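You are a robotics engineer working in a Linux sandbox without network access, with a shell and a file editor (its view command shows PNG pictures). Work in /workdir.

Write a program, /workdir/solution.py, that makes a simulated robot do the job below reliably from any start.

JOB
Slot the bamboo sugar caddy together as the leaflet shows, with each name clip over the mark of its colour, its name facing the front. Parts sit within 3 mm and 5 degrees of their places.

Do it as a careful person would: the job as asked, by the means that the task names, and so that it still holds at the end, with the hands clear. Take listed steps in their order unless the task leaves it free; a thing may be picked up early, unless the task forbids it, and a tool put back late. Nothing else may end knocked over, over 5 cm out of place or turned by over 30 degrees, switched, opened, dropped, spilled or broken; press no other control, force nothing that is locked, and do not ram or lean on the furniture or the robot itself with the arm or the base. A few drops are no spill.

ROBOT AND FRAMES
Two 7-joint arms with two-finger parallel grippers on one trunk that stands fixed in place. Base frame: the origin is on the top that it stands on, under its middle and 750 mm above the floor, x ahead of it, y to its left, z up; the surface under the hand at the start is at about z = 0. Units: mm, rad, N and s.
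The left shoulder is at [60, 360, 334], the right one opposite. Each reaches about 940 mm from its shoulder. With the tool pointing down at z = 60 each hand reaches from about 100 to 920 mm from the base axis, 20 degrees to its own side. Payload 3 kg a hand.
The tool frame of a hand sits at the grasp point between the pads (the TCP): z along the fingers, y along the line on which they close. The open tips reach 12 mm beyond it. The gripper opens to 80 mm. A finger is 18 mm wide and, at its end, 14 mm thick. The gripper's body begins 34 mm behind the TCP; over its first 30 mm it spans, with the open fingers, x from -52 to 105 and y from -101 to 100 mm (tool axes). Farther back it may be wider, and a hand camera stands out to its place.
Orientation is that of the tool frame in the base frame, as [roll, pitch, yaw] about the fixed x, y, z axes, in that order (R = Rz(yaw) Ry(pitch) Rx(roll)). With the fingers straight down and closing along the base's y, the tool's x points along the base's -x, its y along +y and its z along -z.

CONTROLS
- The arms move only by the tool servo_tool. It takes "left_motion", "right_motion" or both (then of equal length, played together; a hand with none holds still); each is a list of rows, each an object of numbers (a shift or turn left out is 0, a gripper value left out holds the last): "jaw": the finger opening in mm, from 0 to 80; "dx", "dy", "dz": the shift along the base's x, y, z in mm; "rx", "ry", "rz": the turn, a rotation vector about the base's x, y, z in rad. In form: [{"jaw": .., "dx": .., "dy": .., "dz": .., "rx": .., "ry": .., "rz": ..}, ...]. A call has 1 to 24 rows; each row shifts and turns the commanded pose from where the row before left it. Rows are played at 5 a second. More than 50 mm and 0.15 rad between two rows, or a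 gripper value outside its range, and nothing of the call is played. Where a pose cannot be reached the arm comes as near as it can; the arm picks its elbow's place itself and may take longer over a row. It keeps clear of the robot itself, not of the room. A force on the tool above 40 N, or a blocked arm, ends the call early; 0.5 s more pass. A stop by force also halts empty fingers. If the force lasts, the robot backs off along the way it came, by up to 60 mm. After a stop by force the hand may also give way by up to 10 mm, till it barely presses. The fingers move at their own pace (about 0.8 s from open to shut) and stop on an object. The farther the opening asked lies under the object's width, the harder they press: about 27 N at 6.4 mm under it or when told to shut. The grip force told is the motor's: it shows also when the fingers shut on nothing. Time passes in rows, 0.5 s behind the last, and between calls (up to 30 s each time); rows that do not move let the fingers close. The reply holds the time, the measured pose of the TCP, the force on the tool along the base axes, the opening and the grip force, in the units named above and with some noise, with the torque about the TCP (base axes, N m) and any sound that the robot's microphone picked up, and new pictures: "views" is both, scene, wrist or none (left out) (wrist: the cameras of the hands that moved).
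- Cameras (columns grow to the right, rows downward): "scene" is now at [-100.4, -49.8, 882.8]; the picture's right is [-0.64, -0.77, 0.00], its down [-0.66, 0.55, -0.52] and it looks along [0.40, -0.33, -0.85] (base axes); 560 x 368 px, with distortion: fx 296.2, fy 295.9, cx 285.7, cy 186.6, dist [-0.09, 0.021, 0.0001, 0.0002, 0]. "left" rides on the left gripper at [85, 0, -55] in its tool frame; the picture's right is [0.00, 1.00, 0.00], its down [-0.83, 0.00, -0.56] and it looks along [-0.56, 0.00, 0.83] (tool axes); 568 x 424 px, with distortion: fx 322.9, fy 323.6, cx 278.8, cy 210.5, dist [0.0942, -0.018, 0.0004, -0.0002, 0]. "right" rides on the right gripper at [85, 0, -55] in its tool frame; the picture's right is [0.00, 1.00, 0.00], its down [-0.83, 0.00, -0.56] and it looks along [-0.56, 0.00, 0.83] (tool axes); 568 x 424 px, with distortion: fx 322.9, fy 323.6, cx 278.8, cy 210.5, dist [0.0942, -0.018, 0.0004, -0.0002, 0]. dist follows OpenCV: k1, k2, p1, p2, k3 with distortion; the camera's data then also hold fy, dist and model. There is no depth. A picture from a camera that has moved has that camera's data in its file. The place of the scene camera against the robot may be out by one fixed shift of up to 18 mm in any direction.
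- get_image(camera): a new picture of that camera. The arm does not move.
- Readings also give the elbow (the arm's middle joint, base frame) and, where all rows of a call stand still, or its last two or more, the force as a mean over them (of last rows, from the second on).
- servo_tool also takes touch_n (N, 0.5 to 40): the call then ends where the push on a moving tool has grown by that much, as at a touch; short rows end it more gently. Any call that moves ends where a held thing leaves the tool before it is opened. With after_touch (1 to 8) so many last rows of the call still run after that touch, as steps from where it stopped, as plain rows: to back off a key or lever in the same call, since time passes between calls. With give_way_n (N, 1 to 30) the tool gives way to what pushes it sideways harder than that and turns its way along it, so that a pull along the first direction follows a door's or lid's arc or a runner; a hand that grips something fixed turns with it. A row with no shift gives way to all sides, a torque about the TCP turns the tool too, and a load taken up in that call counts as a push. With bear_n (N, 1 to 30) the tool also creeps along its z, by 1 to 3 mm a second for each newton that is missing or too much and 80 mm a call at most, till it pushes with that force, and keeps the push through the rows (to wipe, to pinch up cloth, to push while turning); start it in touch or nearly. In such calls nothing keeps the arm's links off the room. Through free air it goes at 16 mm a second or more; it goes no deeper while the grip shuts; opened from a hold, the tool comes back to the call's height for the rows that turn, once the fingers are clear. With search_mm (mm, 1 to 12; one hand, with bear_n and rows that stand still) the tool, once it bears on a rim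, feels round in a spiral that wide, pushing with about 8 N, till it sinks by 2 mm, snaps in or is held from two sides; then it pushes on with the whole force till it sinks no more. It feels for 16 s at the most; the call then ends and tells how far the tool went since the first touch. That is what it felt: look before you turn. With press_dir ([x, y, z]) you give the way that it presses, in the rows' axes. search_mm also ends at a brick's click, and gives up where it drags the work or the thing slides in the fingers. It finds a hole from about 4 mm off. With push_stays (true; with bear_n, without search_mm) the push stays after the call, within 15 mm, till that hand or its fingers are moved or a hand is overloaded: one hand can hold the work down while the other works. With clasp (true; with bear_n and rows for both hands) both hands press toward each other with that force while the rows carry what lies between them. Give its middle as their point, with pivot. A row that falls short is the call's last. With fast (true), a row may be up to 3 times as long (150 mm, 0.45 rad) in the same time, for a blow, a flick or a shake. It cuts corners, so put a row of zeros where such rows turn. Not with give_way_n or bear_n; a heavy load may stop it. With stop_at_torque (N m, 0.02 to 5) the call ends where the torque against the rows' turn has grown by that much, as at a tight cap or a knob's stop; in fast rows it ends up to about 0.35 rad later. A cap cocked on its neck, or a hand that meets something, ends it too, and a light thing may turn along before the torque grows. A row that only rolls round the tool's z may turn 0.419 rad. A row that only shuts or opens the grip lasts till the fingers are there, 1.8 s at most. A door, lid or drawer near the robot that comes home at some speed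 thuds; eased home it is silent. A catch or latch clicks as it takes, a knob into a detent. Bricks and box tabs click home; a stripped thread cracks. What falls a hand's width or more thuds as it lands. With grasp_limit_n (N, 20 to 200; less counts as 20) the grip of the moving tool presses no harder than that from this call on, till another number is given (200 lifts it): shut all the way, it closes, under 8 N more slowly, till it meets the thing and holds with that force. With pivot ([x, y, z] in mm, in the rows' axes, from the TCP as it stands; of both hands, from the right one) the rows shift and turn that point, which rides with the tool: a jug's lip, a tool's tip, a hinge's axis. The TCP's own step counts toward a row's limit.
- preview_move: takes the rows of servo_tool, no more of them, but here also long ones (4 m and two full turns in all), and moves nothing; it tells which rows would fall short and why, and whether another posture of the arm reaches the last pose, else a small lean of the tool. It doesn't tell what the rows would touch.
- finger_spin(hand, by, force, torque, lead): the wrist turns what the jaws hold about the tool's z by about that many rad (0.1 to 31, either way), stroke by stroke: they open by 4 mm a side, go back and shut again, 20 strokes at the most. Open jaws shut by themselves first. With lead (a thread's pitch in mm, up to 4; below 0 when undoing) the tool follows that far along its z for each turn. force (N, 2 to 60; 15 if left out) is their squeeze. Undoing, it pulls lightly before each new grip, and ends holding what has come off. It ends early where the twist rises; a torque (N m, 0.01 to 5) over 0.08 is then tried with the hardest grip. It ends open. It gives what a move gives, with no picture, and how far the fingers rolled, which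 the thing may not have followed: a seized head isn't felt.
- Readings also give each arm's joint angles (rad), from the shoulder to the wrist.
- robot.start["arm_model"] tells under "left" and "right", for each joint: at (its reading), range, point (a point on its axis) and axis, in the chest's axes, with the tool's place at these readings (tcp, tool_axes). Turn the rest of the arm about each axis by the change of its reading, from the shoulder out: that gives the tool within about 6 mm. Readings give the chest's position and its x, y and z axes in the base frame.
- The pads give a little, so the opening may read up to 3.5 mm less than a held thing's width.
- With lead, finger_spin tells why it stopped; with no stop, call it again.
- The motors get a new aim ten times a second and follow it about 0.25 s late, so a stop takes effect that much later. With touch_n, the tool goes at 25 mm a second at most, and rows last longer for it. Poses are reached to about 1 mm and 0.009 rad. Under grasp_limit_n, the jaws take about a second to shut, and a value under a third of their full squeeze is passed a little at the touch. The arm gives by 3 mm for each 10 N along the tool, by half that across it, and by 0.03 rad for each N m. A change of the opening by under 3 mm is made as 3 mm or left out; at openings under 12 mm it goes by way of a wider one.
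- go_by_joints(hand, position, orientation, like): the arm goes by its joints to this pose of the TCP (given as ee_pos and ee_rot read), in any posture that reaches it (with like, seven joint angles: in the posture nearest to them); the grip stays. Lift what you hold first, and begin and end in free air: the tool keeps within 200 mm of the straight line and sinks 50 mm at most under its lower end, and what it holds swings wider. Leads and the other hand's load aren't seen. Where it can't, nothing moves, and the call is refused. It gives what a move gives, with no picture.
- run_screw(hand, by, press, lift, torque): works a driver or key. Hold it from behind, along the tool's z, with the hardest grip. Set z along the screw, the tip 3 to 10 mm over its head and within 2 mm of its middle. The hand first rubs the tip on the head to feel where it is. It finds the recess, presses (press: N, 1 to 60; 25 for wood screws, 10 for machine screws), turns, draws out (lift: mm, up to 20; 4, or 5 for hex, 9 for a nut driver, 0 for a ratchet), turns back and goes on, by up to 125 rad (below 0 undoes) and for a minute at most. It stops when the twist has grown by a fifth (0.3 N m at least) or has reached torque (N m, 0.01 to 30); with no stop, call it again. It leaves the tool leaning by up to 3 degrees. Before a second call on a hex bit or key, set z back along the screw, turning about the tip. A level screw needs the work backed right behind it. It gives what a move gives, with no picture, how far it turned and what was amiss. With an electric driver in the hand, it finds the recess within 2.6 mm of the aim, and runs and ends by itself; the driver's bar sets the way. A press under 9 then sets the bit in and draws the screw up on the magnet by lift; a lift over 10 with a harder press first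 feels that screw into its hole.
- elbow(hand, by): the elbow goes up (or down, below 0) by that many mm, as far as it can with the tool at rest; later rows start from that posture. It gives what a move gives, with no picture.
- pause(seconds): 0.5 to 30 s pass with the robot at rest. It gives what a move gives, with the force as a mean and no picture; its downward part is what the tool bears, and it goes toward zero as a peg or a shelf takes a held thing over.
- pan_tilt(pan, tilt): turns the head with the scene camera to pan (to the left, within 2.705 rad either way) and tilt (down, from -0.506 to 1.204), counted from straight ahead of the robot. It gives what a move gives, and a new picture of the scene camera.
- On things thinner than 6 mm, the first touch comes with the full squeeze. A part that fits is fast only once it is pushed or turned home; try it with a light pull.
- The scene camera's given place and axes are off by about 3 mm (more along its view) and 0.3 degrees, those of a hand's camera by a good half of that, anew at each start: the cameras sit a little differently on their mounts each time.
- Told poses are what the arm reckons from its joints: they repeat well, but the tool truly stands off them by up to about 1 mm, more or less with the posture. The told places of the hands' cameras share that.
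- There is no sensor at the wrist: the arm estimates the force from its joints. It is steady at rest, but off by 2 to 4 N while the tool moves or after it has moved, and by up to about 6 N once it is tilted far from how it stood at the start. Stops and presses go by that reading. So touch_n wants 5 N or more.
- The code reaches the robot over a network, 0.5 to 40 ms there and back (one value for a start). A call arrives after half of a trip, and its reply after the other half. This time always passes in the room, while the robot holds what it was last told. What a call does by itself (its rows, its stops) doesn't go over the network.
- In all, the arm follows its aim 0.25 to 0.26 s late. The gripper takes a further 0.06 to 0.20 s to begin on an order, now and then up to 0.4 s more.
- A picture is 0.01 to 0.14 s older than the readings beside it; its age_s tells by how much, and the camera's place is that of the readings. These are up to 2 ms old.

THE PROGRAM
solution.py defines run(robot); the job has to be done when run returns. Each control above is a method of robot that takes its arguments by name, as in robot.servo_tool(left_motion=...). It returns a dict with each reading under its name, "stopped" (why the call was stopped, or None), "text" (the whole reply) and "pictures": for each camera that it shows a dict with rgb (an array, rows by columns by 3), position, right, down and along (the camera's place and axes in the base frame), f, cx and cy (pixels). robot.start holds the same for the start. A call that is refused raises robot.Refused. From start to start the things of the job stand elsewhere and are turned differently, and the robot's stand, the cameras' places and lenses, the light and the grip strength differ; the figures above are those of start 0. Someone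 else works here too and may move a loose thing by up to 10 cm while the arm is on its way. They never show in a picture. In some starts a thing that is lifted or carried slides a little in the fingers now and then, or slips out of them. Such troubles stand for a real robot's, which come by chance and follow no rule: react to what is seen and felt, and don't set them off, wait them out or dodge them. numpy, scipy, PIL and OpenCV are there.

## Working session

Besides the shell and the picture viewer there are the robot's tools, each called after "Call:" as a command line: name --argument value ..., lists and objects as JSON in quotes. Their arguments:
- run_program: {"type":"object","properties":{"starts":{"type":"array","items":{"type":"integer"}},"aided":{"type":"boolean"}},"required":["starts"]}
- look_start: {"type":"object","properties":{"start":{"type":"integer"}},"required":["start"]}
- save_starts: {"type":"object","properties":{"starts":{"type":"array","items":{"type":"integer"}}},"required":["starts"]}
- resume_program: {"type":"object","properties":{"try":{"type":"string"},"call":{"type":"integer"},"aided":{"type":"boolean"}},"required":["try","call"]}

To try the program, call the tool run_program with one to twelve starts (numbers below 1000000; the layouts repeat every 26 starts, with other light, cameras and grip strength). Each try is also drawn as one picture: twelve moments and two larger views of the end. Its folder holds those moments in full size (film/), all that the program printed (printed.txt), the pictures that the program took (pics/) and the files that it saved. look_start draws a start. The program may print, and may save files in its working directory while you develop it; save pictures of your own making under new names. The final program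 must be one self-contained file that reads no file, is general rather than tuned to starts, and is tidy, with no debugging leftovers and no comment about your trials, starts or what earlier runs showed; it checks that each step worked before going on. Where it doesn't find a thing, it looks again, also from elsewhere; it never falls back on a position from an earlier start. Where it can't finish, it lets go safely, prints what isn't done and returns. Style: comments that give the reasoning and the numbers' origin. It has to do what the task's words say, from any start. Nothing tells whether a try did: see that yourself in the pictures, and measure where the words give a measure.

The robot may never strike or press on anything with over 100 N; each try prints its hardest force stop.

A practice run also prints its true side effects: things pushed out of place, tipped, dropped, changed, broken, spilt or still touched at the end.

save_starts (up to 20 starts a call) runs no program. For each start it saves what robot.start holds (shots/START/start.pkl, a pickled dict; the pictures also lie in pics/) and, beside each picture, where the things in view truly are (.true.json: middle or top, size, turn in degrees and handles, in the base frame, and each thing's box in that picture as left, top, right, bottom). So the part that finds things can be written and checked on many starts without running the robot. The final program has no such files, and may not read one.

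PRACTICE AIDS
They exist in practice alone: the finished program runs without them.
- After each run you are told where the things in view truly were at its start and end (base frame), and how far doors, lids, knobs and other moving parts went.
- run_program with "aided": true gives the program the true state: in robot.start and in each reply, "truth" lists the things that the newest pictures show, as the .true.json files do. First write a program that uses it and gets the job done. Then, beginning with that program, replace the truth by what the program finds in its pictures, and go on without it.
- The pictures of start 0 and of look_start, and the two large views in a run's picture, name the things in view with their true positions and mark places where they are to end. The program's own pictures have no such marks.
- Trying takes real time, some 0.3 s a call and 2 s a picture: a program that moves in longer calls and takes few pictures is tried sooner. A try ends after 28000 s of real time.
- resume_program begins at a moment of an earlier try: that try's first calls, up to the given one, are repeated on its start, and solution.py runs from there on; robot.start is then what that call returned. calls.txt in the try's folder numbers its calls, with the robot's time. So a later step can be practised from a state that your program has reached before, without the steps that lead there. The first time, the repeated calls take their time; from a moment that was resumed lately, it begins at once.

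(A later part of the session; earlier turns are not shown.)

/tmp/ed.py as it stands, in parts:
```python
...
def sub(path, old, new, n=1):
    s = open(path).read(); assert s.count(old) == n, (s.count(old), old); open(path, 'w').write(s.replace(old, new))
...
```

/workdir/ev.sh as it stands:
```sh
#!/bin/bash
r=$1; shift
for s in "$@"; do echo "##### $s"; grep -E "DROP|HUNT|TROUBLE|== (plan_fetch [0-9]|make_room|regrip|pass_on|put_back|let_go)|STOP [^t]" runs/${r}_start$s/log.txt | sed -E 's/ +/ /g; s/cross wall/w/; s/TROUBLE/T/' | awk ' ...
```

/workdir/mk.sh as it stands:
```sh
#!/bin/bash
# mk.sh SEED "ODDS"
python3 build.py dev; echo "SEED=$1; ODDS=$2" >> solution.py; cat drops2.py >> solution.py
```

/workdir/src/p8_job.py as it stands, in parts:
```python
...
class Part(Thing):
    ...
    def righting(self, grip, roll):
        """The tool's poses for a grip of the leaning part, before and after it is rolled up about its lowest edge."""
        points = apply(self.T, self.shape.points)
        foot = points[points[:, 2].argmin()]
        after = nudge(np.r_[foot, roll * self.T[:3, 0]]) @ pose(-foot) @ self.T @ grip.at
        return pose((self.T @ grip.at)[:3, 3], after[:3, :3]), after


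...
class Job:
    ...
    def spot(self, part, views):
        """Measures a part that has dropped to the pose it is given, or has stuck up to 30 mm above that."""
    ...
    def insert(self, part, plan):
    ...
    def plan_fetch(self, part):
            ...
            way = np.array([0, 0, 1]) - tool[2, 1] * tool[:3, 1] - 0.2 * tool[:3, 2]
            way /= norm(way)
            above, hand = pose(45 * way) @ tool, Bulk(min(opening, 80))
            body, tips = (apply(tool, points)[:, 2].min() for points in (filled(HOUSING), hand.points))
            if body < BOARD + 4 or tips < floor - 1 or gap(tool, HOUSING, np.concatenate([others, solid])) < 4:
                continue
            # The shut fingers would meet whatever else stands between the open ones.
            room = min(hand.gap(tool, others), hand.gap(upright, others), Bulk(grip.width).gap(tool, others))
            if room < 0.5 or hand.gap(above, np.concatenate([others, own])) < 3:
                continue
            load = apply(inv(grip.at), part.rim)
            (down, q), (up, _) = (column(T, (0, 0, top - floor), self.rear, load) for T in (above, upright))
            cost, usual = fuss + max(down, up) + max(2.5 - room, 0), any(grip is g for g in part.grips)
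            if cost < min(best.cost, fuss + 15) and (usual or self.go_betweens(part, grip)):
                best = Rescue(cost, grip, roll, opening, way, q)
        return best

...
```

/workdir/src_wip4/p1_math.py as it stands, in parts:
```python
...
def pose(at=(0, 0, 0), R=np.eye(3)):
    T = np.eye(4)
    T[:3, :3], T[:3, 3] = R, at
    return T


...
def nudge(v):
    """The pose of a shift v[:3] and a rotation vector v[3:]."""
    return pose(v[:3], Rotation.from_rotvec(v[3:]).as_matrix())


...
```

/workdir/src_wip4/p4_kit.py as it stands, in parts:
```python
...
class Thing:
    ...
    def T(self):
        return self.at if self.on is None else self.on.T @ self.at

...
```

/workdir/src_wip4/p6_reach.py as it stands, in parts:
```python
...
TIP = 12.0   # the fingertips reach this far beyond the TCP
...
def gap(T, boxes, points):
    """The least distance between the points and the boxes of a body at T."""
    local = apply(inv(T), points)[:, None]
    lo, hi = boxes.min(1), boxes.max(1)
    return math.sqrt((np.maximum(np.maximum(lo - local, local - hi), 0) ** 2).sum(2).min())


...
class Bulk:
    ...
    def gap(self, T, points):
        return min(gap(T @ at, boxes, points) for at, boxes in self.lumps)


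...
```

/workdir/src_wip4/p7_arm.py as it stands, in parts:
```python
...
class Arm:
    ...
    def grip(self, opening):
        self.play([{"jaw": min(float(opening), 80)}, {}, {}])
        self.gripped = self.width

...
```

```bash
cd /workdir && python3 - <<'E'
import sys; sys.path.insert(0,'/tmp')
from ed import *
J='/workdir/src/p8_job.py'
sub(J,'''        foot = points[points[:, 2].argmin()]
        after = nudge(np.r_[foot, roll * self.T[:3, 0]]) @ pose(-foot) @ self.T @ grip.at
        return pose((self.T @ grip.at)[:3, 3], after[:3, :3]), after
''','''        foot, spot = points[points[:, 2].argmin()], (self.T @ grip.at)[:3, 3]
        after = nudge(np.r_[foot, roll * self.T[:3, 0]]) @ pose(-foot) @ self.T @ grip.at
        # Before, the plate passes midway between the tips. That keeps the upper finger off what it leans on.
        spot[:2] += (after[:2, 3] - spot[:2]) * TIP / max(spot[2] - foot[2], TIP)
        return pose(spot, after[:3, :3]), after
''')
sub(J,'''            if room < 0.5 or hand.gap(above, np.concatenate([others, own])) < 3:
''','''            if room < 0.5 or hand.gap(above, np.concatenate([others, own])) < 3 or (roll and hand.gap(tool, own) < 1):
''')
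E
python3 build.py dev; timeout 500 python3 t_fetch2.py 030_start32:0 030_start35:0; timeout 200 python3 t_fetch.py 16 17 | cut -c1-200
```

```text
030_start32    HUNT fin 1 0.74 [338.6 -394.3 69. ] tilt 33 T [-0.6 0.2 0 | now [ 339. -394.   69.] base-rel [ 0. 86. 60.]
     5.0 22.4 30 [87.   0.  51.5] [ 0.  0. -1.] 0.57 9s
030_start35    HUNT fin 3 0.73 [330.6 -504.5 67.1] tilt 35 T [0.4 -0.1 1 | now [ 331. -504.   67.] base-rel [ -0. -28.  59.]
     none 10s
16 fin 1 tilt 39 z [22.0, 113.0]: odd w 5.0 open 35 fuss 16.5 at [87.  0. 52.] z [ 0.  0. -1.] strain 0.0 7s
     204 left at [44.  0. 13.] z [-0.3  0.   0.9] strains [0.2, 0.5] back strains [0.6, 0.6] 19s
17 fin 3 tilt 22 z [26.0, 131.0]: odd w 5.0 open 25 fuss 11.7 at [65.  0. 44.] z [-0.3  0.  -0.9] strain 0.0 7s
     210 left at [44.  0. 13.] z [-0.3  0.   0.9] strains [0.1, 0.5] back strains [0.6, 0.7] 18s
```

```bash
cd /workdir && cp -r src src_wip5 && python3 build.py && awk 'length>120 {print FILENAME": "FNR": "$0}' src/*.py; wc -l solution.py; python3 -m pyflakes solution.py 2>&1 | head; cat src/p3_view.py | sed -n '/^class Clues/,$p'; ./mk.sh 11 "[.3,.3,.3,.4,.5,.6,.7,0,0,0,0]"
```

```text
src/p5_fit.py: 26:                 ways, points = np.diff(ends, axis=1) / lengths[:, None, None], np.linspace(*ends.swapaxes(0, 1), 12, axis=1)
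src/p5_fit.py: 46:         score = sum(((c.rate(points, ways) - 0.1) * (np.maximum(face_a @ (c.eye - at), face_b @ (c.eye - at)) > 0)).sum(1)
1832 solution.py
python3.13: No module named pyflakes
class Clues:
    """The edges in a picture that the known ones do not account for."""

    def __init__(self, view, known):
        self.view, self.eye = view, view.cam[:3, 3]
        uv, along, _ = view.trace(known)
        maps = edge_maps(*[s / view.level[..., None] for s in view.slope], 0.04)
        for centre, way in zip(np.round(uv).astype(int).tolist(), way_of(along)):
            for near in (way - 1, way, way + 1):
                cv2.circle(maps[near % WAYS], centre, 3, 0, -1)
        # Widened to about 3 pixels either way, which is what the steps of the search leave open.
        self.maps = np.array([cv2.blur(cv2.dilate(m, np.ones((3, 3), np.uint8)), (4, 4)) for m in maps])

    def rate(self, points, ways):
        """How much of an edge (0 to 1) lies at each of the points, along its direction."""
        uv = self.view.project(points)
        u, v = np.moveaxis(np.clip(uv + 0.5, 0, self.view.size - 1).astype(int), -1, 0)
        return self.maps[way_of(self.view.project(points + ways) - uv), v, u] * self.view.inside(uv)

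    def strokes(self):
        """For each straight stretch of edge, 20 pixels or longer, the rays from the eye to its ends."""
        view = self.view
        grey = 255 * np.sqrt(view.rgb.mean(2) / view.rgb.max())   # the root brings out what is in the shade
        ends = cv2.createLineSegmentDetector().detect(grey.astype(np.uint8))[0].reshape(-1, 2, 2)
        ends = (ends[norm(ends[:, 0] - ends[:, 1], axis=1) > 20] - view.centre) / view.f
        ends = cv2.undistortPoints(ends.reshape(-1, 1, 2), np.eye(3), view.dist).reshape(-1, 2, 2)
        rays = np.insert(ends, 2, 1, axis=2) @ view.cam[:3, :3].T
        points = self.eye + np.linspace(rays[:, 0], rays[:, 1], 12, axis=1)
        return rays[self.rate(points, 0.01 * np.diff(rays, axis=1)).mean(1) > 0.3]


def placed(edges, T):
    """The edge rows of a body that stands at T."""
    out = edges @ T[:3, :3].T
    out[:, 0] += T[:3, 3]
    return out
```

Call:
run_program --starts '[32,36,37,38,39,40,41]' --aided true

```text
start 32: the program ran to its end; ended at 565 s after 298 calls; force stops 0; side effects: none; picture: runs/032_start32/film.png
truly, at the start (base frame, mm): caddy base middle [338.0, -480.0, 84.0], turned 90.0 degrees; stepped fin middle [349.0, -815.0, 71.0], turned -180.0 degrees; stepped fin middle [349.0, -750.0, 71.0], turned -180.0 degrees; stepped fin middle [349.0, -685.0, 71.0], turned -180.0 degrees; low cross wall middle [481.0, -190.0, 38.0], turned 90.0 degrees; middle cross wall middle [331.0, -190.0, 51.0], turned 90.0 degrees; high cross wall middle [251.0, -191.0, 63.0], turned 90.0 degrees; header sign middle [411.0, -190.0, 40.0], turned 90.0 degrees; name clip middle [503.0, -464.0, 39.0], turned 90.0 degrees; name clip middle [503.0, -604.0, 39.0], turned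 90.0 degrees; name clip middle [502.0, -394.0, 39.0], turned 90.0 degrees; name clip middle [503.0, -534.0, 39.0], turned 90.0 degrees; clip rail middle [503.0, -499.0, 28.0], turned 90.0 degrees; long grey board middle [368.0, -480.0, 4.0], turned 90.0 degrees; wall holder middle [366.0, -190.0, 17.0], turned 90.0 degrees; fin holder middle [349.0, -750.0, 17.0], turned 90.0 degrees
truly, at the end (base frame, mm): caddy base middle [337.0, -481.0, 84.0], turned 91.0 degrees; stepped fin middle [338.0, -539.0, 69.0], turned -179.0 degrees; stepped fin middle [337.0, -481.0, 69.0], turned -179.0 degrees; stepped fin middle [336.0, -423.0, 69.0], turned -179.0 degrees; low cross wall middle [407.0, -499.0, 82.0], turned 91.0 degrees; middle cross wall middle [337.0, -481.0, 62.0], turned -89.0 degrees; high cross wall middle [255.0, -483.0, 74.0], turned -89.0 degrees; header sign middle [412.0, -190.0, 40.0], turned 90.0 degrees; name clip middle [503.0, -464.0, 39.0], turned 90.0 degrees; name clip middle [503.0, -604.0, 39.0], turned 90.0 degrees; name clip middle [502.0, -394.0, 39.0], turned 90.0 degrees; name clip middle [503.0, -534.0, 39.0], turned 90.0 degrees; clip rail middle [503.0, -499.0, 28.0], turned 90.0 degrees; long grey board middle [368.0, -480.0, 4.0], turned 90.0 degrees; wall holder middle [367.0, -190.0, 17.0], turned 90.0 degrees
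The job is broken off: the hand cannot get at the low cross wall where it has fallen
Not in place: low cross wall, header sign, name clip, name clip, name clip, name clip.
calls 298 t 564.9 cpu 146

start 36: the program ran to its end; ended at 785 s after 385 calls; force stops 0; side effects: none; picture: runs/032_start36/film.png
truly, at the start (base frame, mm): caddy base middle [312.0, -463.0, 84.0], turned 90.0 degrees; stepped fin middle [323.0, -798.0, 71.0], turned -180.0 degrees; stepped fin middle [323.0, -733.0, 71.0], turned -180.0 degrees; stepped fin middle [323.0, -668.0, 71.0], turned -180.0 degrees; low cross wall middle [457.0, -173.0, 38.0], turned 90.0 degrees; middle cross wall middle [307.0, -173.0, 51.0], turned 90.0 degrees; high cross wall middle [227.0, -174.0, 63.0], turned 90.0 degrees; header sign middle [387.0, -173.0, 40.0], turned 90.0 degrees; name clip middle [477.0, -448.0, 39.0], turned 90.0 degrees; name clip middle [478.0, -588.0, 39.0], turned 90.0 degrees; name clip middle [477.0, -378.0, 39.0], turned 90.0 degrees; name clip middle [478.0, -518.0, 39.0], turned 90.0 degrees; long grey board middle [342.0, -463.0, 4.0], turned 90.0 degrees; clip rail middle [477.0, -483.0, 28.0], turned 90.0 degrees; fin holder middle [323.0, -733.0, 17.0], turned 90.0 degrees; wall holder middle [342.0, -173.0, 17.0], turned 90.0 degrees
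truly, at the end (base frame, mm): caddy base middle [312.0, -463.0, 84.0], turned 90.0 degrees; stepped fin middle [313.0, -521.0, 69.0], turned 180.0 degrees; stepped fin middle [312.0, -463.0, 69.0], turned 180.0 degrees; stepped fin middle [312.0, -405.0, 69.0], turned 180.0 degrees; low cross wall middle [457.0, -173.0, 38.0], turned 90.0 degrees; middle cross wall middle [329.0, -177.0, 29.0], turned 87.0 degrees; high cross wall middle [230.0, -463.0, 74.0], turned -90.0 degrees; header sign middle [386.0, -173.0, 40.0], turned 90.0 degrees; name clip middle [477.0, -448.0, 39.0], turned 90.0 degrees; name clip middle [478.0, -588.0, 39.0], turned 90.0 degrees; name clip middle [477.0, -378.0, 39.0], turned 90.0 degrees; name clip middle [478.0, -518.0, 39.0], turned 90.0 degrees; wall holder middle [342.0, -173.0, 17.0], turned 90.0 degrees
The job is broken off: the hand cannot get at the middle cross wall where it has fallen
Not in place: middle cross wall, low cross wall, header sign, name clip, name clip, name clip, name clip.
calls 385 t 785.4 cpu 227

start 37: the program ran to its end; ended at 652 s after 356 calls; force stops 0; side effects: none; picture: runs/032_start37/film.png
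truly, at the start (base frame, mm): caddy base middle [325.0, -417.0, 84.0], turned 3.0 degrees; stepped fin middle [332.0, -728.0, 71.0], turned -180.0 degrees; stepped fin middle [332.0, -663.0, 71.0], turned -180.0 degrees; stepped fin middle [331.0, -598.0, 71.0], turned -180.0 degrees; low cross wall middle [464.0, -102.0, 38.0], turned 90.0 degrees; middle cross wall middle [314.0, -103.0, 51.0], turned 90.0 degrees; high cross wall middle [234.0, -103.0, 63.0], turned 90.0 degrees; header sign middle [394.0, -102.0, 40.0], turned 90.0 degrees; name clip middle [485.0, -377.0, 39.0], turned 90.0 degrees; name clip middle [486.0, -517.0, 39.0], turned 90.0 degrees; name clip middle [485.0, -307.0, 39.0], turned 90.0 degrees; name clip middle [486.0, -447.0, 39.0], turned 90.0 degrees; long grey board middle [350.0, -393.0, 4.0], turned 90.0 degrees; clip rail middle [486.0, -412.0, 28.0], turned 90.0 degrees; fin holder middle [332.0, -663.0, 17.0], turned 90.0 degrees; wall holder middle [349.0, -103.0, 17.0], turned 90.0 degrees
truly, at the end (base frame, mm): caddy base middle [325.0, -417.0, 84.0], turned 3.0 degrees; stepped fin middle [267.0, -420.0, 69.0], turned 94.0 degrees; stepped fin middle [325.0, -417.0, 69.0], turned 94.0 degrees; stepped fin middle [382.0, -413.0, 69.0], turned 94.0 degrees; low cross wall middle [330.0, -499.0, 49.0], turned 4.0 degrees; middle cross wall middle [324.0, -417.0, 62.0], turned 3.0 degrees; high cross wall middle [319.0, -335.0, 74.0], turned 3.0 degrees; header sign middle [320.0, -335.0, 152.0], turned 3.0 degrees; name clip middle [485.0, -377.0, 39.0], turned 90.0 degrees; name clip middle [486.0, -517.0, 39.0], turned 90.0 degrees; name clip middle [485.0, -307.0, 39.0], turned 90.0 degrees; name clip middle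 [486.0, -447.0, 39.0], turned 90.0 degrees; wall holder middle [348.0, -102.0, 17.0], turned 90.0 degrees; clip rail middle [486.0, -412.0, 28.0], turned 90.0 degrees; long grey board middle [350.0, -393.0, 4.0], turned 90.0 degrees
The job is broken off: test over
Not in place: name clip, name clip, name clip, name clip.
calls 356 t 652.0 cpu 155

start 38: the program ran to its end; ended at 696 s after 380 calls; force stops 0; side effects: none; picture: runs/032_start38/film.png
truly, at the start (base frame, mm): caddy base middle [363.0, -469.0, 84.0], turned 88.0 degrees; stepped fin middle [362.0, -804.0, 71.0], turned 178.0 degrees; stepped fin middle [364.0, -739.0, 71.0], turned 178.0 degrees; stepped fin middle [366.0, -674.0, 71.0], turned 178.0 degrees; low cross wall middle [517.0, -184.0, 38.0], turned 88.0 degrees; middle cross wall middle [367.0, -179.0, 51.0], turned 88.0 degrees; high cross wall middle [287.0, -177.0, 63.0], turned 88.0 degrees; header sign middle [447.0, -182.0, 40.0], turned 88.0 degrees; name clip middle [528.0, -459.0, 39.0], turned 88.0 degrees; name clip middle [524.0, -599.0, 39.0], turned 88.0 degrees; name clip middle [530.0, -389.0, 39.0], turned 88.0 degrees; name clip middle [526.0, -529.0, 39.0], turned 88.0 degrees; long grey board middle [393.0, -470.0, 4.0], turned 88.0 degrees; wall holder middle [402.0, -180.0, 17.0], turned 88.0 degrees; clip rail middle [527.0, -494.0, 28.0], turned 88.0 degrees; fin holder middle [364.0, -739.0, 17.0], turned 88.0 degrees
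truly, at the end (base frame, mm): caddy base middle [363.0, -469.0, 84.0], turned 88.0 degrees; stepped fin middle [361.0, -527.0, 69.0], turned 178.0 degrees; stepped fin middle [363.0, -469.0, 69.0], turned 178.0 degrees; stepped fin middle [364.0, -411.0, 69.0], turned 178.0 degrees; low cross wall middle [445.0, -472.0, 49.0], turned 88.0 degrees; middle cross wall middle [363.0, -469.0, 62.0], turned -92.0 degrees; high cross wall middle [281.0, -467.0, 74.0], turned -92.0 degrees; header sign middle [281.0, -467.0, 152.0], turned -92.0 degrees; name clip middle [528.0, -459.0, 39.0], turned 88.0 degrees; name clip middle [524.0, -599.0, 39.0], turned 88.0 degrees; name clip middle [530.0, -389.0, 39.0], turned 88.0 degrees; name clip middle [526.0, -529.0, 39.0], turned 88.0 degrees; long grey board middle [393.0, -470.0, 4.0], turned 88.0 degrees; clip rail middle [527.0, -494.0, 28.0], turned 88.0 degrees; fin holder middle [364.0, -738.0, 17.0], turned 88.0 degrees; wall holder middle [402.0, -180.0, 17.0], turned 88.0 degrees
The job is broken off: test over
Not in place: name clip, name clip, name clip, name clip.
calls 380 t 696.2 cpu 165

start 39: the program ran to its end; ended at 731 s after 364 calls; force stops 0; side effects: none; picture: runs/032_start39/film.png
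truly, at the start (base frame, mm): caddy base middle [298.0, -503.0, 84.0], turned 91.0 degrees; stepped fin middle [310.0, -708.0, 71.0], turned -179.0 degrees; low cross wall middle [439.0, -211.0, 38.0], turned 91.0 degrees; middle cross wall middle [289.0, -213.0, 51.0], turned 91.0 degrees; high cross wall middle [209.0, -214.0, 63.0], turned 91.0 degrees; header sign middle [369.0, -212.0, 40.0], turned 91.0 degrees; name clip middle [462.0, -486.0, 39.0], turned 91.0 degrees; name clip middle [464.0, -626.0, 39.0], turned 91.0 degrees; name clip middle [462.0, -416.0, 39.0], turned 91.0 degrees; name clip middle [463.0, -556.0, 39.0], turned 91.0 degrees; clip rail middle [463.0, -521.0, 28.0], turned 91.0 degrees; long grey board middle [328.0, -502.0, 4.0], turned 91.0 degrees; wall holder middle [324.0, -212.0, 17.0], turned 91.0 degrees; fin holder middle [311.0, -773.0, 17.0], turned 91.0 degrees
truly, at the end (base frame, mm): caddy base middle [298.0, -503.0, 84.0], turned 91.0 degrees; stepped fin middle [299.0, -561.0, 69.0], turned -179.0 degrees; stepped fin middle [298.0, -503.0, 69.0], turned -179.0 degrees; stepped fin middle [297.0, -445.0, 69.0], turned -179.0 degrees; low cross wall middle [473.0, -206.0, 21.0], turned 91.0 degrees; middle cross wall middle [298.0, -503.0, 62.0], turned -89.0 degrees; high cross wall middle [216.0, -504.0, 74.0], turned -89.0 degrees; header sign middle [369.0, -212.0, 40.0], turned 91.0 degrees; name clip middle [462.0, -486.0, 39.0], turned 91.0 degrees; name clip middle [464.0, -626.0, 39.0], turned 91.0 degrees; name clip middle [462.0, -416.0, 39.0], turned 91.0 degrees; name clip middle [463.0, -556.0, 39.0], turned 91.0 degrees; long grey board middle [328.0, -502.0, 4.0], turned 91.0 degrees; clip rail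 middle [463.0, -521.0, 28.0], turned 91.0 degrees; wall holder middle [324.0, -213.0, 17.0], turned 91.0 degrees
The job is broken off: the low cross wall is nowhere to be seen
Not in place: low cross wall, header sign, name clip, name clip, name clip, name clip.
calls 364 t 730.8 cpu 212

start 40: the program ran to its end; ended at 715 s after 319 calls; force stops 0; side effects: none; picture: runs/032_start40/film.png
truly, at the start (base frame, mm): caddy base middle [379.0, -517.0, 84.0], turned 91.0 degrees; stepped fin middle [393.0, -852.0, 71.0], turned -179.0 degrees; stepped fin middle [392.0, -787.0, 71.0], turned -179.0 degrees; stepped fin middle [391.0, -722.0, 71.0], turned -179.0 degrees; low cross wall middle [520.0, -225.0, 38.0], turned 91.0 degrees; middle cross wall middle [370.0, -227.0, 51.0], turned 91.0 degrees; high cross wall middle [290.0, -228.0, 63.0], turned 91.0 degrees; header sign middle [450.0, -226.0, 40.0], turned 91.0 degrees; name clip middle [543.0, -500.0, 39.0], turned 91.0 degrees; name clip middle [545.0, -640.0, 39.0], turned 91.0 degrees; name clip middle [543.0, -430.0, 39.0], turned 91.0 degrees; name clip middle [544.0, -570.0, 39.0], turned 91.0 degrees; long grey board middle [409.0, -517.0, 4.0], turned 91.0 degrees; wall holder middle [405.0, -227.0, 17.0], turned 91.0 degrees; clip rail middle [544.0, -535.0, 28.0], turned 91.0 degrees
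truly, at the end (base frame, mm): caddy base middle [379.0, -517.0, 84.0], turned 91.0 degrees; stepped fin middle [380.0, -575.0, 69.0], turned -179.0 degrees; stepped fin middle [379.0, -517.0, 69.0], turned -180.0 degrees; stepped fin middle [378.0, -459.0, 69.0], turned -179.0 degrees; low cross wall middle [520.0, -225.0, 38.0], turned 91.0 degrees; middle cross wall middle [370.0, -227.0, 51.0], turned 91.0 degrees; high cross wall middle [296.0, -514.0, 163.0], turned -89.0 degrees; header sign middle [450.0, -226.0, 40.0], turned 91.0 degrees; name clip middle [543.0, -500.0, 39.0], turned 91.0 degrees; name clip middle [545.0, -640.0, 39.0], turned 91.0 degrees; name clip middle [543.0, -430.0, 39.0], turned 91.0 degrees; name clip middle [544.0, -570.0, 39.0], turned 91.0 degrees; long grey board middle [409.0, -517.0, 4.0], turned 91.0 degrees; clip rail middle [544.0, -535.0, 28.0], turned 91.0 degrees; wall holder middle [405.0, -227.0, 17.0], turned 91.0 degrees
The job is broken off: the high cross wall is nowhere to be seen
Not in place: high cross wall, middle cross wall, low cross wall, header sign, name clip, name clip, name clip, name clip.
calls 319 t 715.0 cpu 252

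start 41: the program ran to its end; ended at 712 s after 394 calls; force stops 0; side effects: none; picture: runs/032_start41/film.png
truly, at the start (base frame, mm): caddy base middle [310.0, -412.0, 84.0], turned 90.0 degrees; stepped fin middle [322.0, -747.0, 71.0], turned -180.0 degrees; stepped fin middle [322.0, -682.0, 71.0], turned -180.0 degrees; stepped fin middle [321.0, -617.0, 71.0], turned -180.0 degrees; low cross wall middle [453.0, -121.0, 38.0], turned 90.0 degrees; middle cross wall middle [303.0, -122.0, 51.0], turned 90.0 degrees; high cross wall middle [223.0, -123.0, 63.0], turned 90.0 degrees; header sign middle [383.0, -122.0, 40.0], turned 90.0 degrees; name clip middle [475.0, -396.0, 39.0], turned 90.0 degrees; name clip middle [476.0, -536.0, 39.0], turned 90.0 degrees; name clip middle [475.0, -326.0, 39.0], turned 90.0 degrees; name clip middle [476.0, -466.0, 39.0], turned 90.0 degrees; clip rail middle [475.0, -431.0, 28.0], turned 90.0 degrees; long grey board middle [340.0, -412.0, 4.0], turned 90.0 degrees; fin holder middle [322.0, -682.0, 17.0], turned 90.0 degrees
truly, at the end (base frame, mm): caddy base middle [310.0, -413.0, 84.0], turned 90.0 degrees; stepped fin middle [311.0, -471.0, 69.0], turned -180.0 degrees; stepped fin middle [310.0, -413.0, 69.0], turned -180.0 degrees; stepped fin middle [310.0, -355.0, 69.0], turned -180.0 degrees; low cross wall middle [392.0, -412.0, 49.0], turned -89.0 degrees; middle cross wall middle [310.0, -413.0, 62.0], turned -90.0 degrees; high cross wall middle [228.0, -413.0, 74.0], turned -90.0 degrees; header sign middle [228.0, -413.0, 152.0], turned -89.0 degrees; name clip middle [475.0, -396.0, 39.0], turned 90.0 degrees; name clip middle [476.0, -536.0, 39.0], turned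 90.0 degrees; name clip middle [475.0, -326.0, 39.0], turned 90.0 degrees; name clip middle [476.0, -466.0, 39.0], turned 90.0 degrees; long grey board middle [340.0, -412.0, 4.0], turned 90.0 degrees; fin holder middle [322.0, -682.0, 17.0], turned 90.0 degrees; clip rail middle [475.0, -431.0, 28.0], turned 90.0 degrees; leaflet middle [-8.0, -695.0, 133.0], turned 82.0 degrees
The job is broken off: test over
Not in place: name clip, name clip, name clip, name clip.
calls 394 t 711.7 cpu 174
```

```bash
cd /workdir; N=28 ./ev.sh 032 32 36 37 38 39 40 41 | grep -v "T it has slipped"
```

```text
##### 32
DROP fin 1 over seat 0.45 call 36
 HUNT fin 1 0.72 [338.9 -394.4 69. ] tilt 32 T [-0.9 -0.5 -0.3] tilt 32/-0.8 14s
== plan_fetch 5.0 22 30 [87. 0. 51.5] [0. 0. -1.] roll 32 11s
== regrip
== pass_on
== pass_on
DROP low w over seat 0.20 call 269
 HUNT low w 0.83 [407.6 -498.7 81.8] tilt 78 T [-0.3 -0.1 0.6] tilt 77/0.1 15s
== make_room
== let_go
##### 36
DROP fin 3 f 0.06 call 93
 HUNT fin 3 0.70 [325.9 -782.1 81.2] tilt 0 T [0.1 0.1 0.8] tilt 0/-0.1 15s
== plan_fetch 5.0 0 15 [0. 0. 67.] [0. 0. -1.] roll 0 0s
 STOP stopped in row 6 (right hand): the held thing left the tool; the commanded pose is now the measured one 
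 HUNT fin 3 0.73 [330.7 -720. 28.1] tilt 90 T [0.3 -0.9 0. ] tilt 90/-0.1 13s
== plan_fetch 75 12 85 [0. -12. 37.5] [0. 1. -0.] roll 0 1s
== regrip
== pass_on
 STOP stopped in row 7 (right hand): the held thing left the tool; the commanded pose is now the measured one 
 HUNT fin 3 0.77 [498.8 24.6 2.1] tilt 90 T [0.7 -0.9 -0.6] tilt 90/-0.2 15s
== plan_fetch 75 12 85 [0. -12. 37.5] [0. 1. -0.] roll 0 1s
 STOP stopped in row 7 (right hand): the held thing left the tool; the commanded pose is now the measured one 
 HUNT fin 3 0.76 [493.5 31.7 2. ] tilt 90 T [0.4 -1. -0.3] tilt 90/-0.1 15s
== plan_fetch 75 12 85 [0. -12. 37.5] [0. 1. -0.] roll 0 2s
== regrip
== pass_on
== pass_on
DROP middle w f 0.16 call 325
 HUNT middle w 0.73 [310.8 -195.8 63.1] tilt 0 T [0.1 0.2 0.9] tilt 0/0.1 19s
== plan_fetch 5.0 2 15 [0. 0. 67.] [0.3 0. -1. ] roll 0 2s
 STOP stopped in row 5 (right hand): the held thing left the tool; the commanded pose is now the measured one 
 HUNT middle w 0.74 [329.6 -177. 28. ] tilt 90 T [0. 1. -0.6] tilt 90/-0.1 14s
##### 37
DROP fin 1 over seat 0.11 call 36
 HUNT fin 1 0.63 [385.6 -413.2 67.9] tilt 4 T [-0.1 0.4 1.1] tilt 4/-0.1 13s
 HUNT fin 1 0.34 [154. -774.2 54.8] tilt 26 T [-65.1 148.1 88.9] tilt 0/-1.2 14s
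 HUNT fin 1 0.63 [385.8 -413.2 68. ] tilt 4 T [-0.2 0.2 1. ] tilt 4/-0.1 17s
== plan_fetch 5.0 1 15 [0. 0. 67.] [-0.1 0. -1. ] roll 0 0s
 T it slips from the fingers
DROP low w f 0.16 call 269
 HUNT low w 0.75 [468.6 -152.1 50.8] tilt 0 T [-0.2 0.4 0.2] tilt 0/-0.1 13s
== plan_fetch 5.0 0 15 [0. 0. 42.] [0. 0. -1.] roll 0 0s
DROP header sign over seat 0.26 call 345
== let_go
##### 38
DROP middle w over seat 0.11 call 166
 HUNT middle w 0.73 [370. -468.7 98.2] tilt 0 T [-1.3 -0.1 -0.2] tilt 0/0.1 19s
== plan_fetch 5.0 1 15 [0. 0. 67.] [0.3 0. -1. ] roll 0 1s
DROP low w f 0.12 call 235
 HUNT low w 0.82 [491.8 -213.3 28.2] tilt 90 T [0.8 0.8 0.8] tilt 90/-0.0 13s
== make_room
== plan_fetch 50 12 60 [29. 12. 25.] [0. -1. -0.] roll 0 3s
== put_back
 T it lay where the hand had no room
 HUNT low w 0.83 [491.9 -213.2 28.2] tilt 90 T [0.8 0.8 0.9] tilt 90/-0.1 11s
== plan_fetch 50 13 60 [29. 12. 25.] [0. -1. -0.] roll 0 3s
== regrip
== pass_on
== pass_on
== let_go
##### 39
DROP fin 3 over seat 0.10 call 100
 HUNT fin 3 0.65 [296.7 -555. 79.5] tilt 0 T [0.3 0. 0.5] tilt 0/-0.2 10s
 HUNT fin 3 0.31 [471.9 -641.8 85.9] tilt 86 T [69.9 -156. 94.6] tilt 0/61.2 14s
 HUNT fin 3 0.66 [296.8 -555.1 79.8] tilt 0 T [0.2 0.1 0.2] tilt 0/-0.2 14s
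== plan_fetch 5.0 1 15 [0. 0. 67.] [-0.3 0. -1. ] roll 0 1s
DROP middle w over seat 0.04 call 235
 HUNT middle w 0.70 [368.4 -501.5 73.9] tilt 0 T [-0.5 -0.6 -0.9] tilt 0/-0.0 20s
== plan_fetch 5.0 1 15 [0. 0. 67.] [0.1 0. -1. ] roll 0 1s
DROP low w f 0.11 call 304
 T the wall holder is not where it was
 HUNT low w 0.52 [475.6 -205.3 30. ] tilt 93 T [-0.7 -9.2 -2.1] tilt 117/0.2 21s
 HUNT low w 0.44 [469.7 -205.4 22.7] tilt 107 T [0.7 0.7 3.7] tilt 117/-0.1 13s
 HUNT low w 0.45 [521.9 -518.9 13.2] tilt 111 T [313.6 -23.7 38.2] tilt 117/-0.2 15s
== let_go
##### 40
 T the pictures disagree about the fin holder
 T the pictures disagree about the fin holder
DROP fin 2 over seat 0.02 call 104
 HUNT fin 2 0.65 [379.8 -573.4 26.5] tilt 90 T [-0.8 0.5 -0.4] tilt 90/0.0 11s
 HUNT fin 2 0.31 [212.5 -731.7 105.7] tilt 147 T [-125. 165.2 -73.3] tilt 0/2.9 15s
 HUNT fin 2 0.64 [379.6 -573.6 26.5] tilt 90 T [-0.6 0.5 -0.6] tilt 90/0.0 13s
== plan_fetch 30 13 40 [42. 12. -11.] [0. -1. -0.] roll 0 4s
== regrip
== pass_on
== pass_on
DROP high w over seat 0.02 call 262
 HUNT high w 0.43 [111.5 -636.1 39.4] tilt 154 T [-122.2 -220.5 -26.4] tilt 12/-2.3 28s
 HUNT high w 0.54 [445.2 -241.2 77. ] tilt 4 T [-270.6 146.1 97.7] tilt 12/0.2 15s
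 HUNT high w 0.31 [546.1 -568.1 117.9] tilt 31 T [-57.9 -189.8 167.7] tilt 12/-0.6 13s
== let_go
##### 41
DROP middle w f 0.07 call 160
 HUNT middle w 0.69 [304.3 -139. 63.8] tilt 0 T [0. 0.3 0.2] tilt 0/0.1 17s
== plan_fetch 5.0 1 15 [0. 0. 67.] [-0.1 0. -1. ] roll 0 1s
== put_back
DROP low w over seat 0.21 call 254
 HUNT low w 0.76 [381.4 -412.6 73.3] tilt 0 T [-0.6 0.6 -0.3] tilt 0/-0.0 13s
== plan_fetch 5.0 3 15 [29. 0. 42.] [-0.3 0. -1. ] roll 0 4s
DROP header sign f 0.08 call 323
 HUNT header sign 0.81 [381.6 -136.5 52.9] tilt 0 T [-0.6 0.5 0.1] tilt 0/0.0 19s
== plan_fetch 5.0 0 15 [0. 0. 44.] [0. 0. -1.] roll 0 0s
== put_back
== let_go
```

```bash
cd /workdir && wc -l src/*.py && awk 'length>120 {print FILENAME": "FNR}' src/*.py && cat src/p0_head.py
```

```text
   21 src/p0_head.py
   61 src/p1_math.py
   91 src/p2_shape.py
  161 src/p3_view.py
   71 src/p4_kit.py
  234 src/p5_fit.py
  185 src/p6_reach.py
   81 src/p7_arm.py
  928 src/p8_job.py
 1833 total
src/p5_fit.py: 26
src/p5_fit.py: 46
"""Slots the bamboo sugar caddy together in the leaflet's order: the three fins, the high, the middle
and the low cross wall, the header sign, and the four name clips, each over the mark of its colour.

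Every thing is known as a rigid shape. It is found, and followed from then on, by laying that shape's
edges on the edges in the hand cameras' pictures. The right arm does the work; the left one lends its
camera, which shows from the side how a part hangs in the right hand. Each part is measured before it
is gripped, after it is lifted, over its slots and after it is let go, and a step that fails is redone.

Lengths are in mm, and a pose is a 4 x 4 matrix.
"""

import collections
import contextlib
import itertools
import math

import cv2
import numpy as np
from numpy.linalg import inv, norm
from scipy.spatial.transform import Rotation
```

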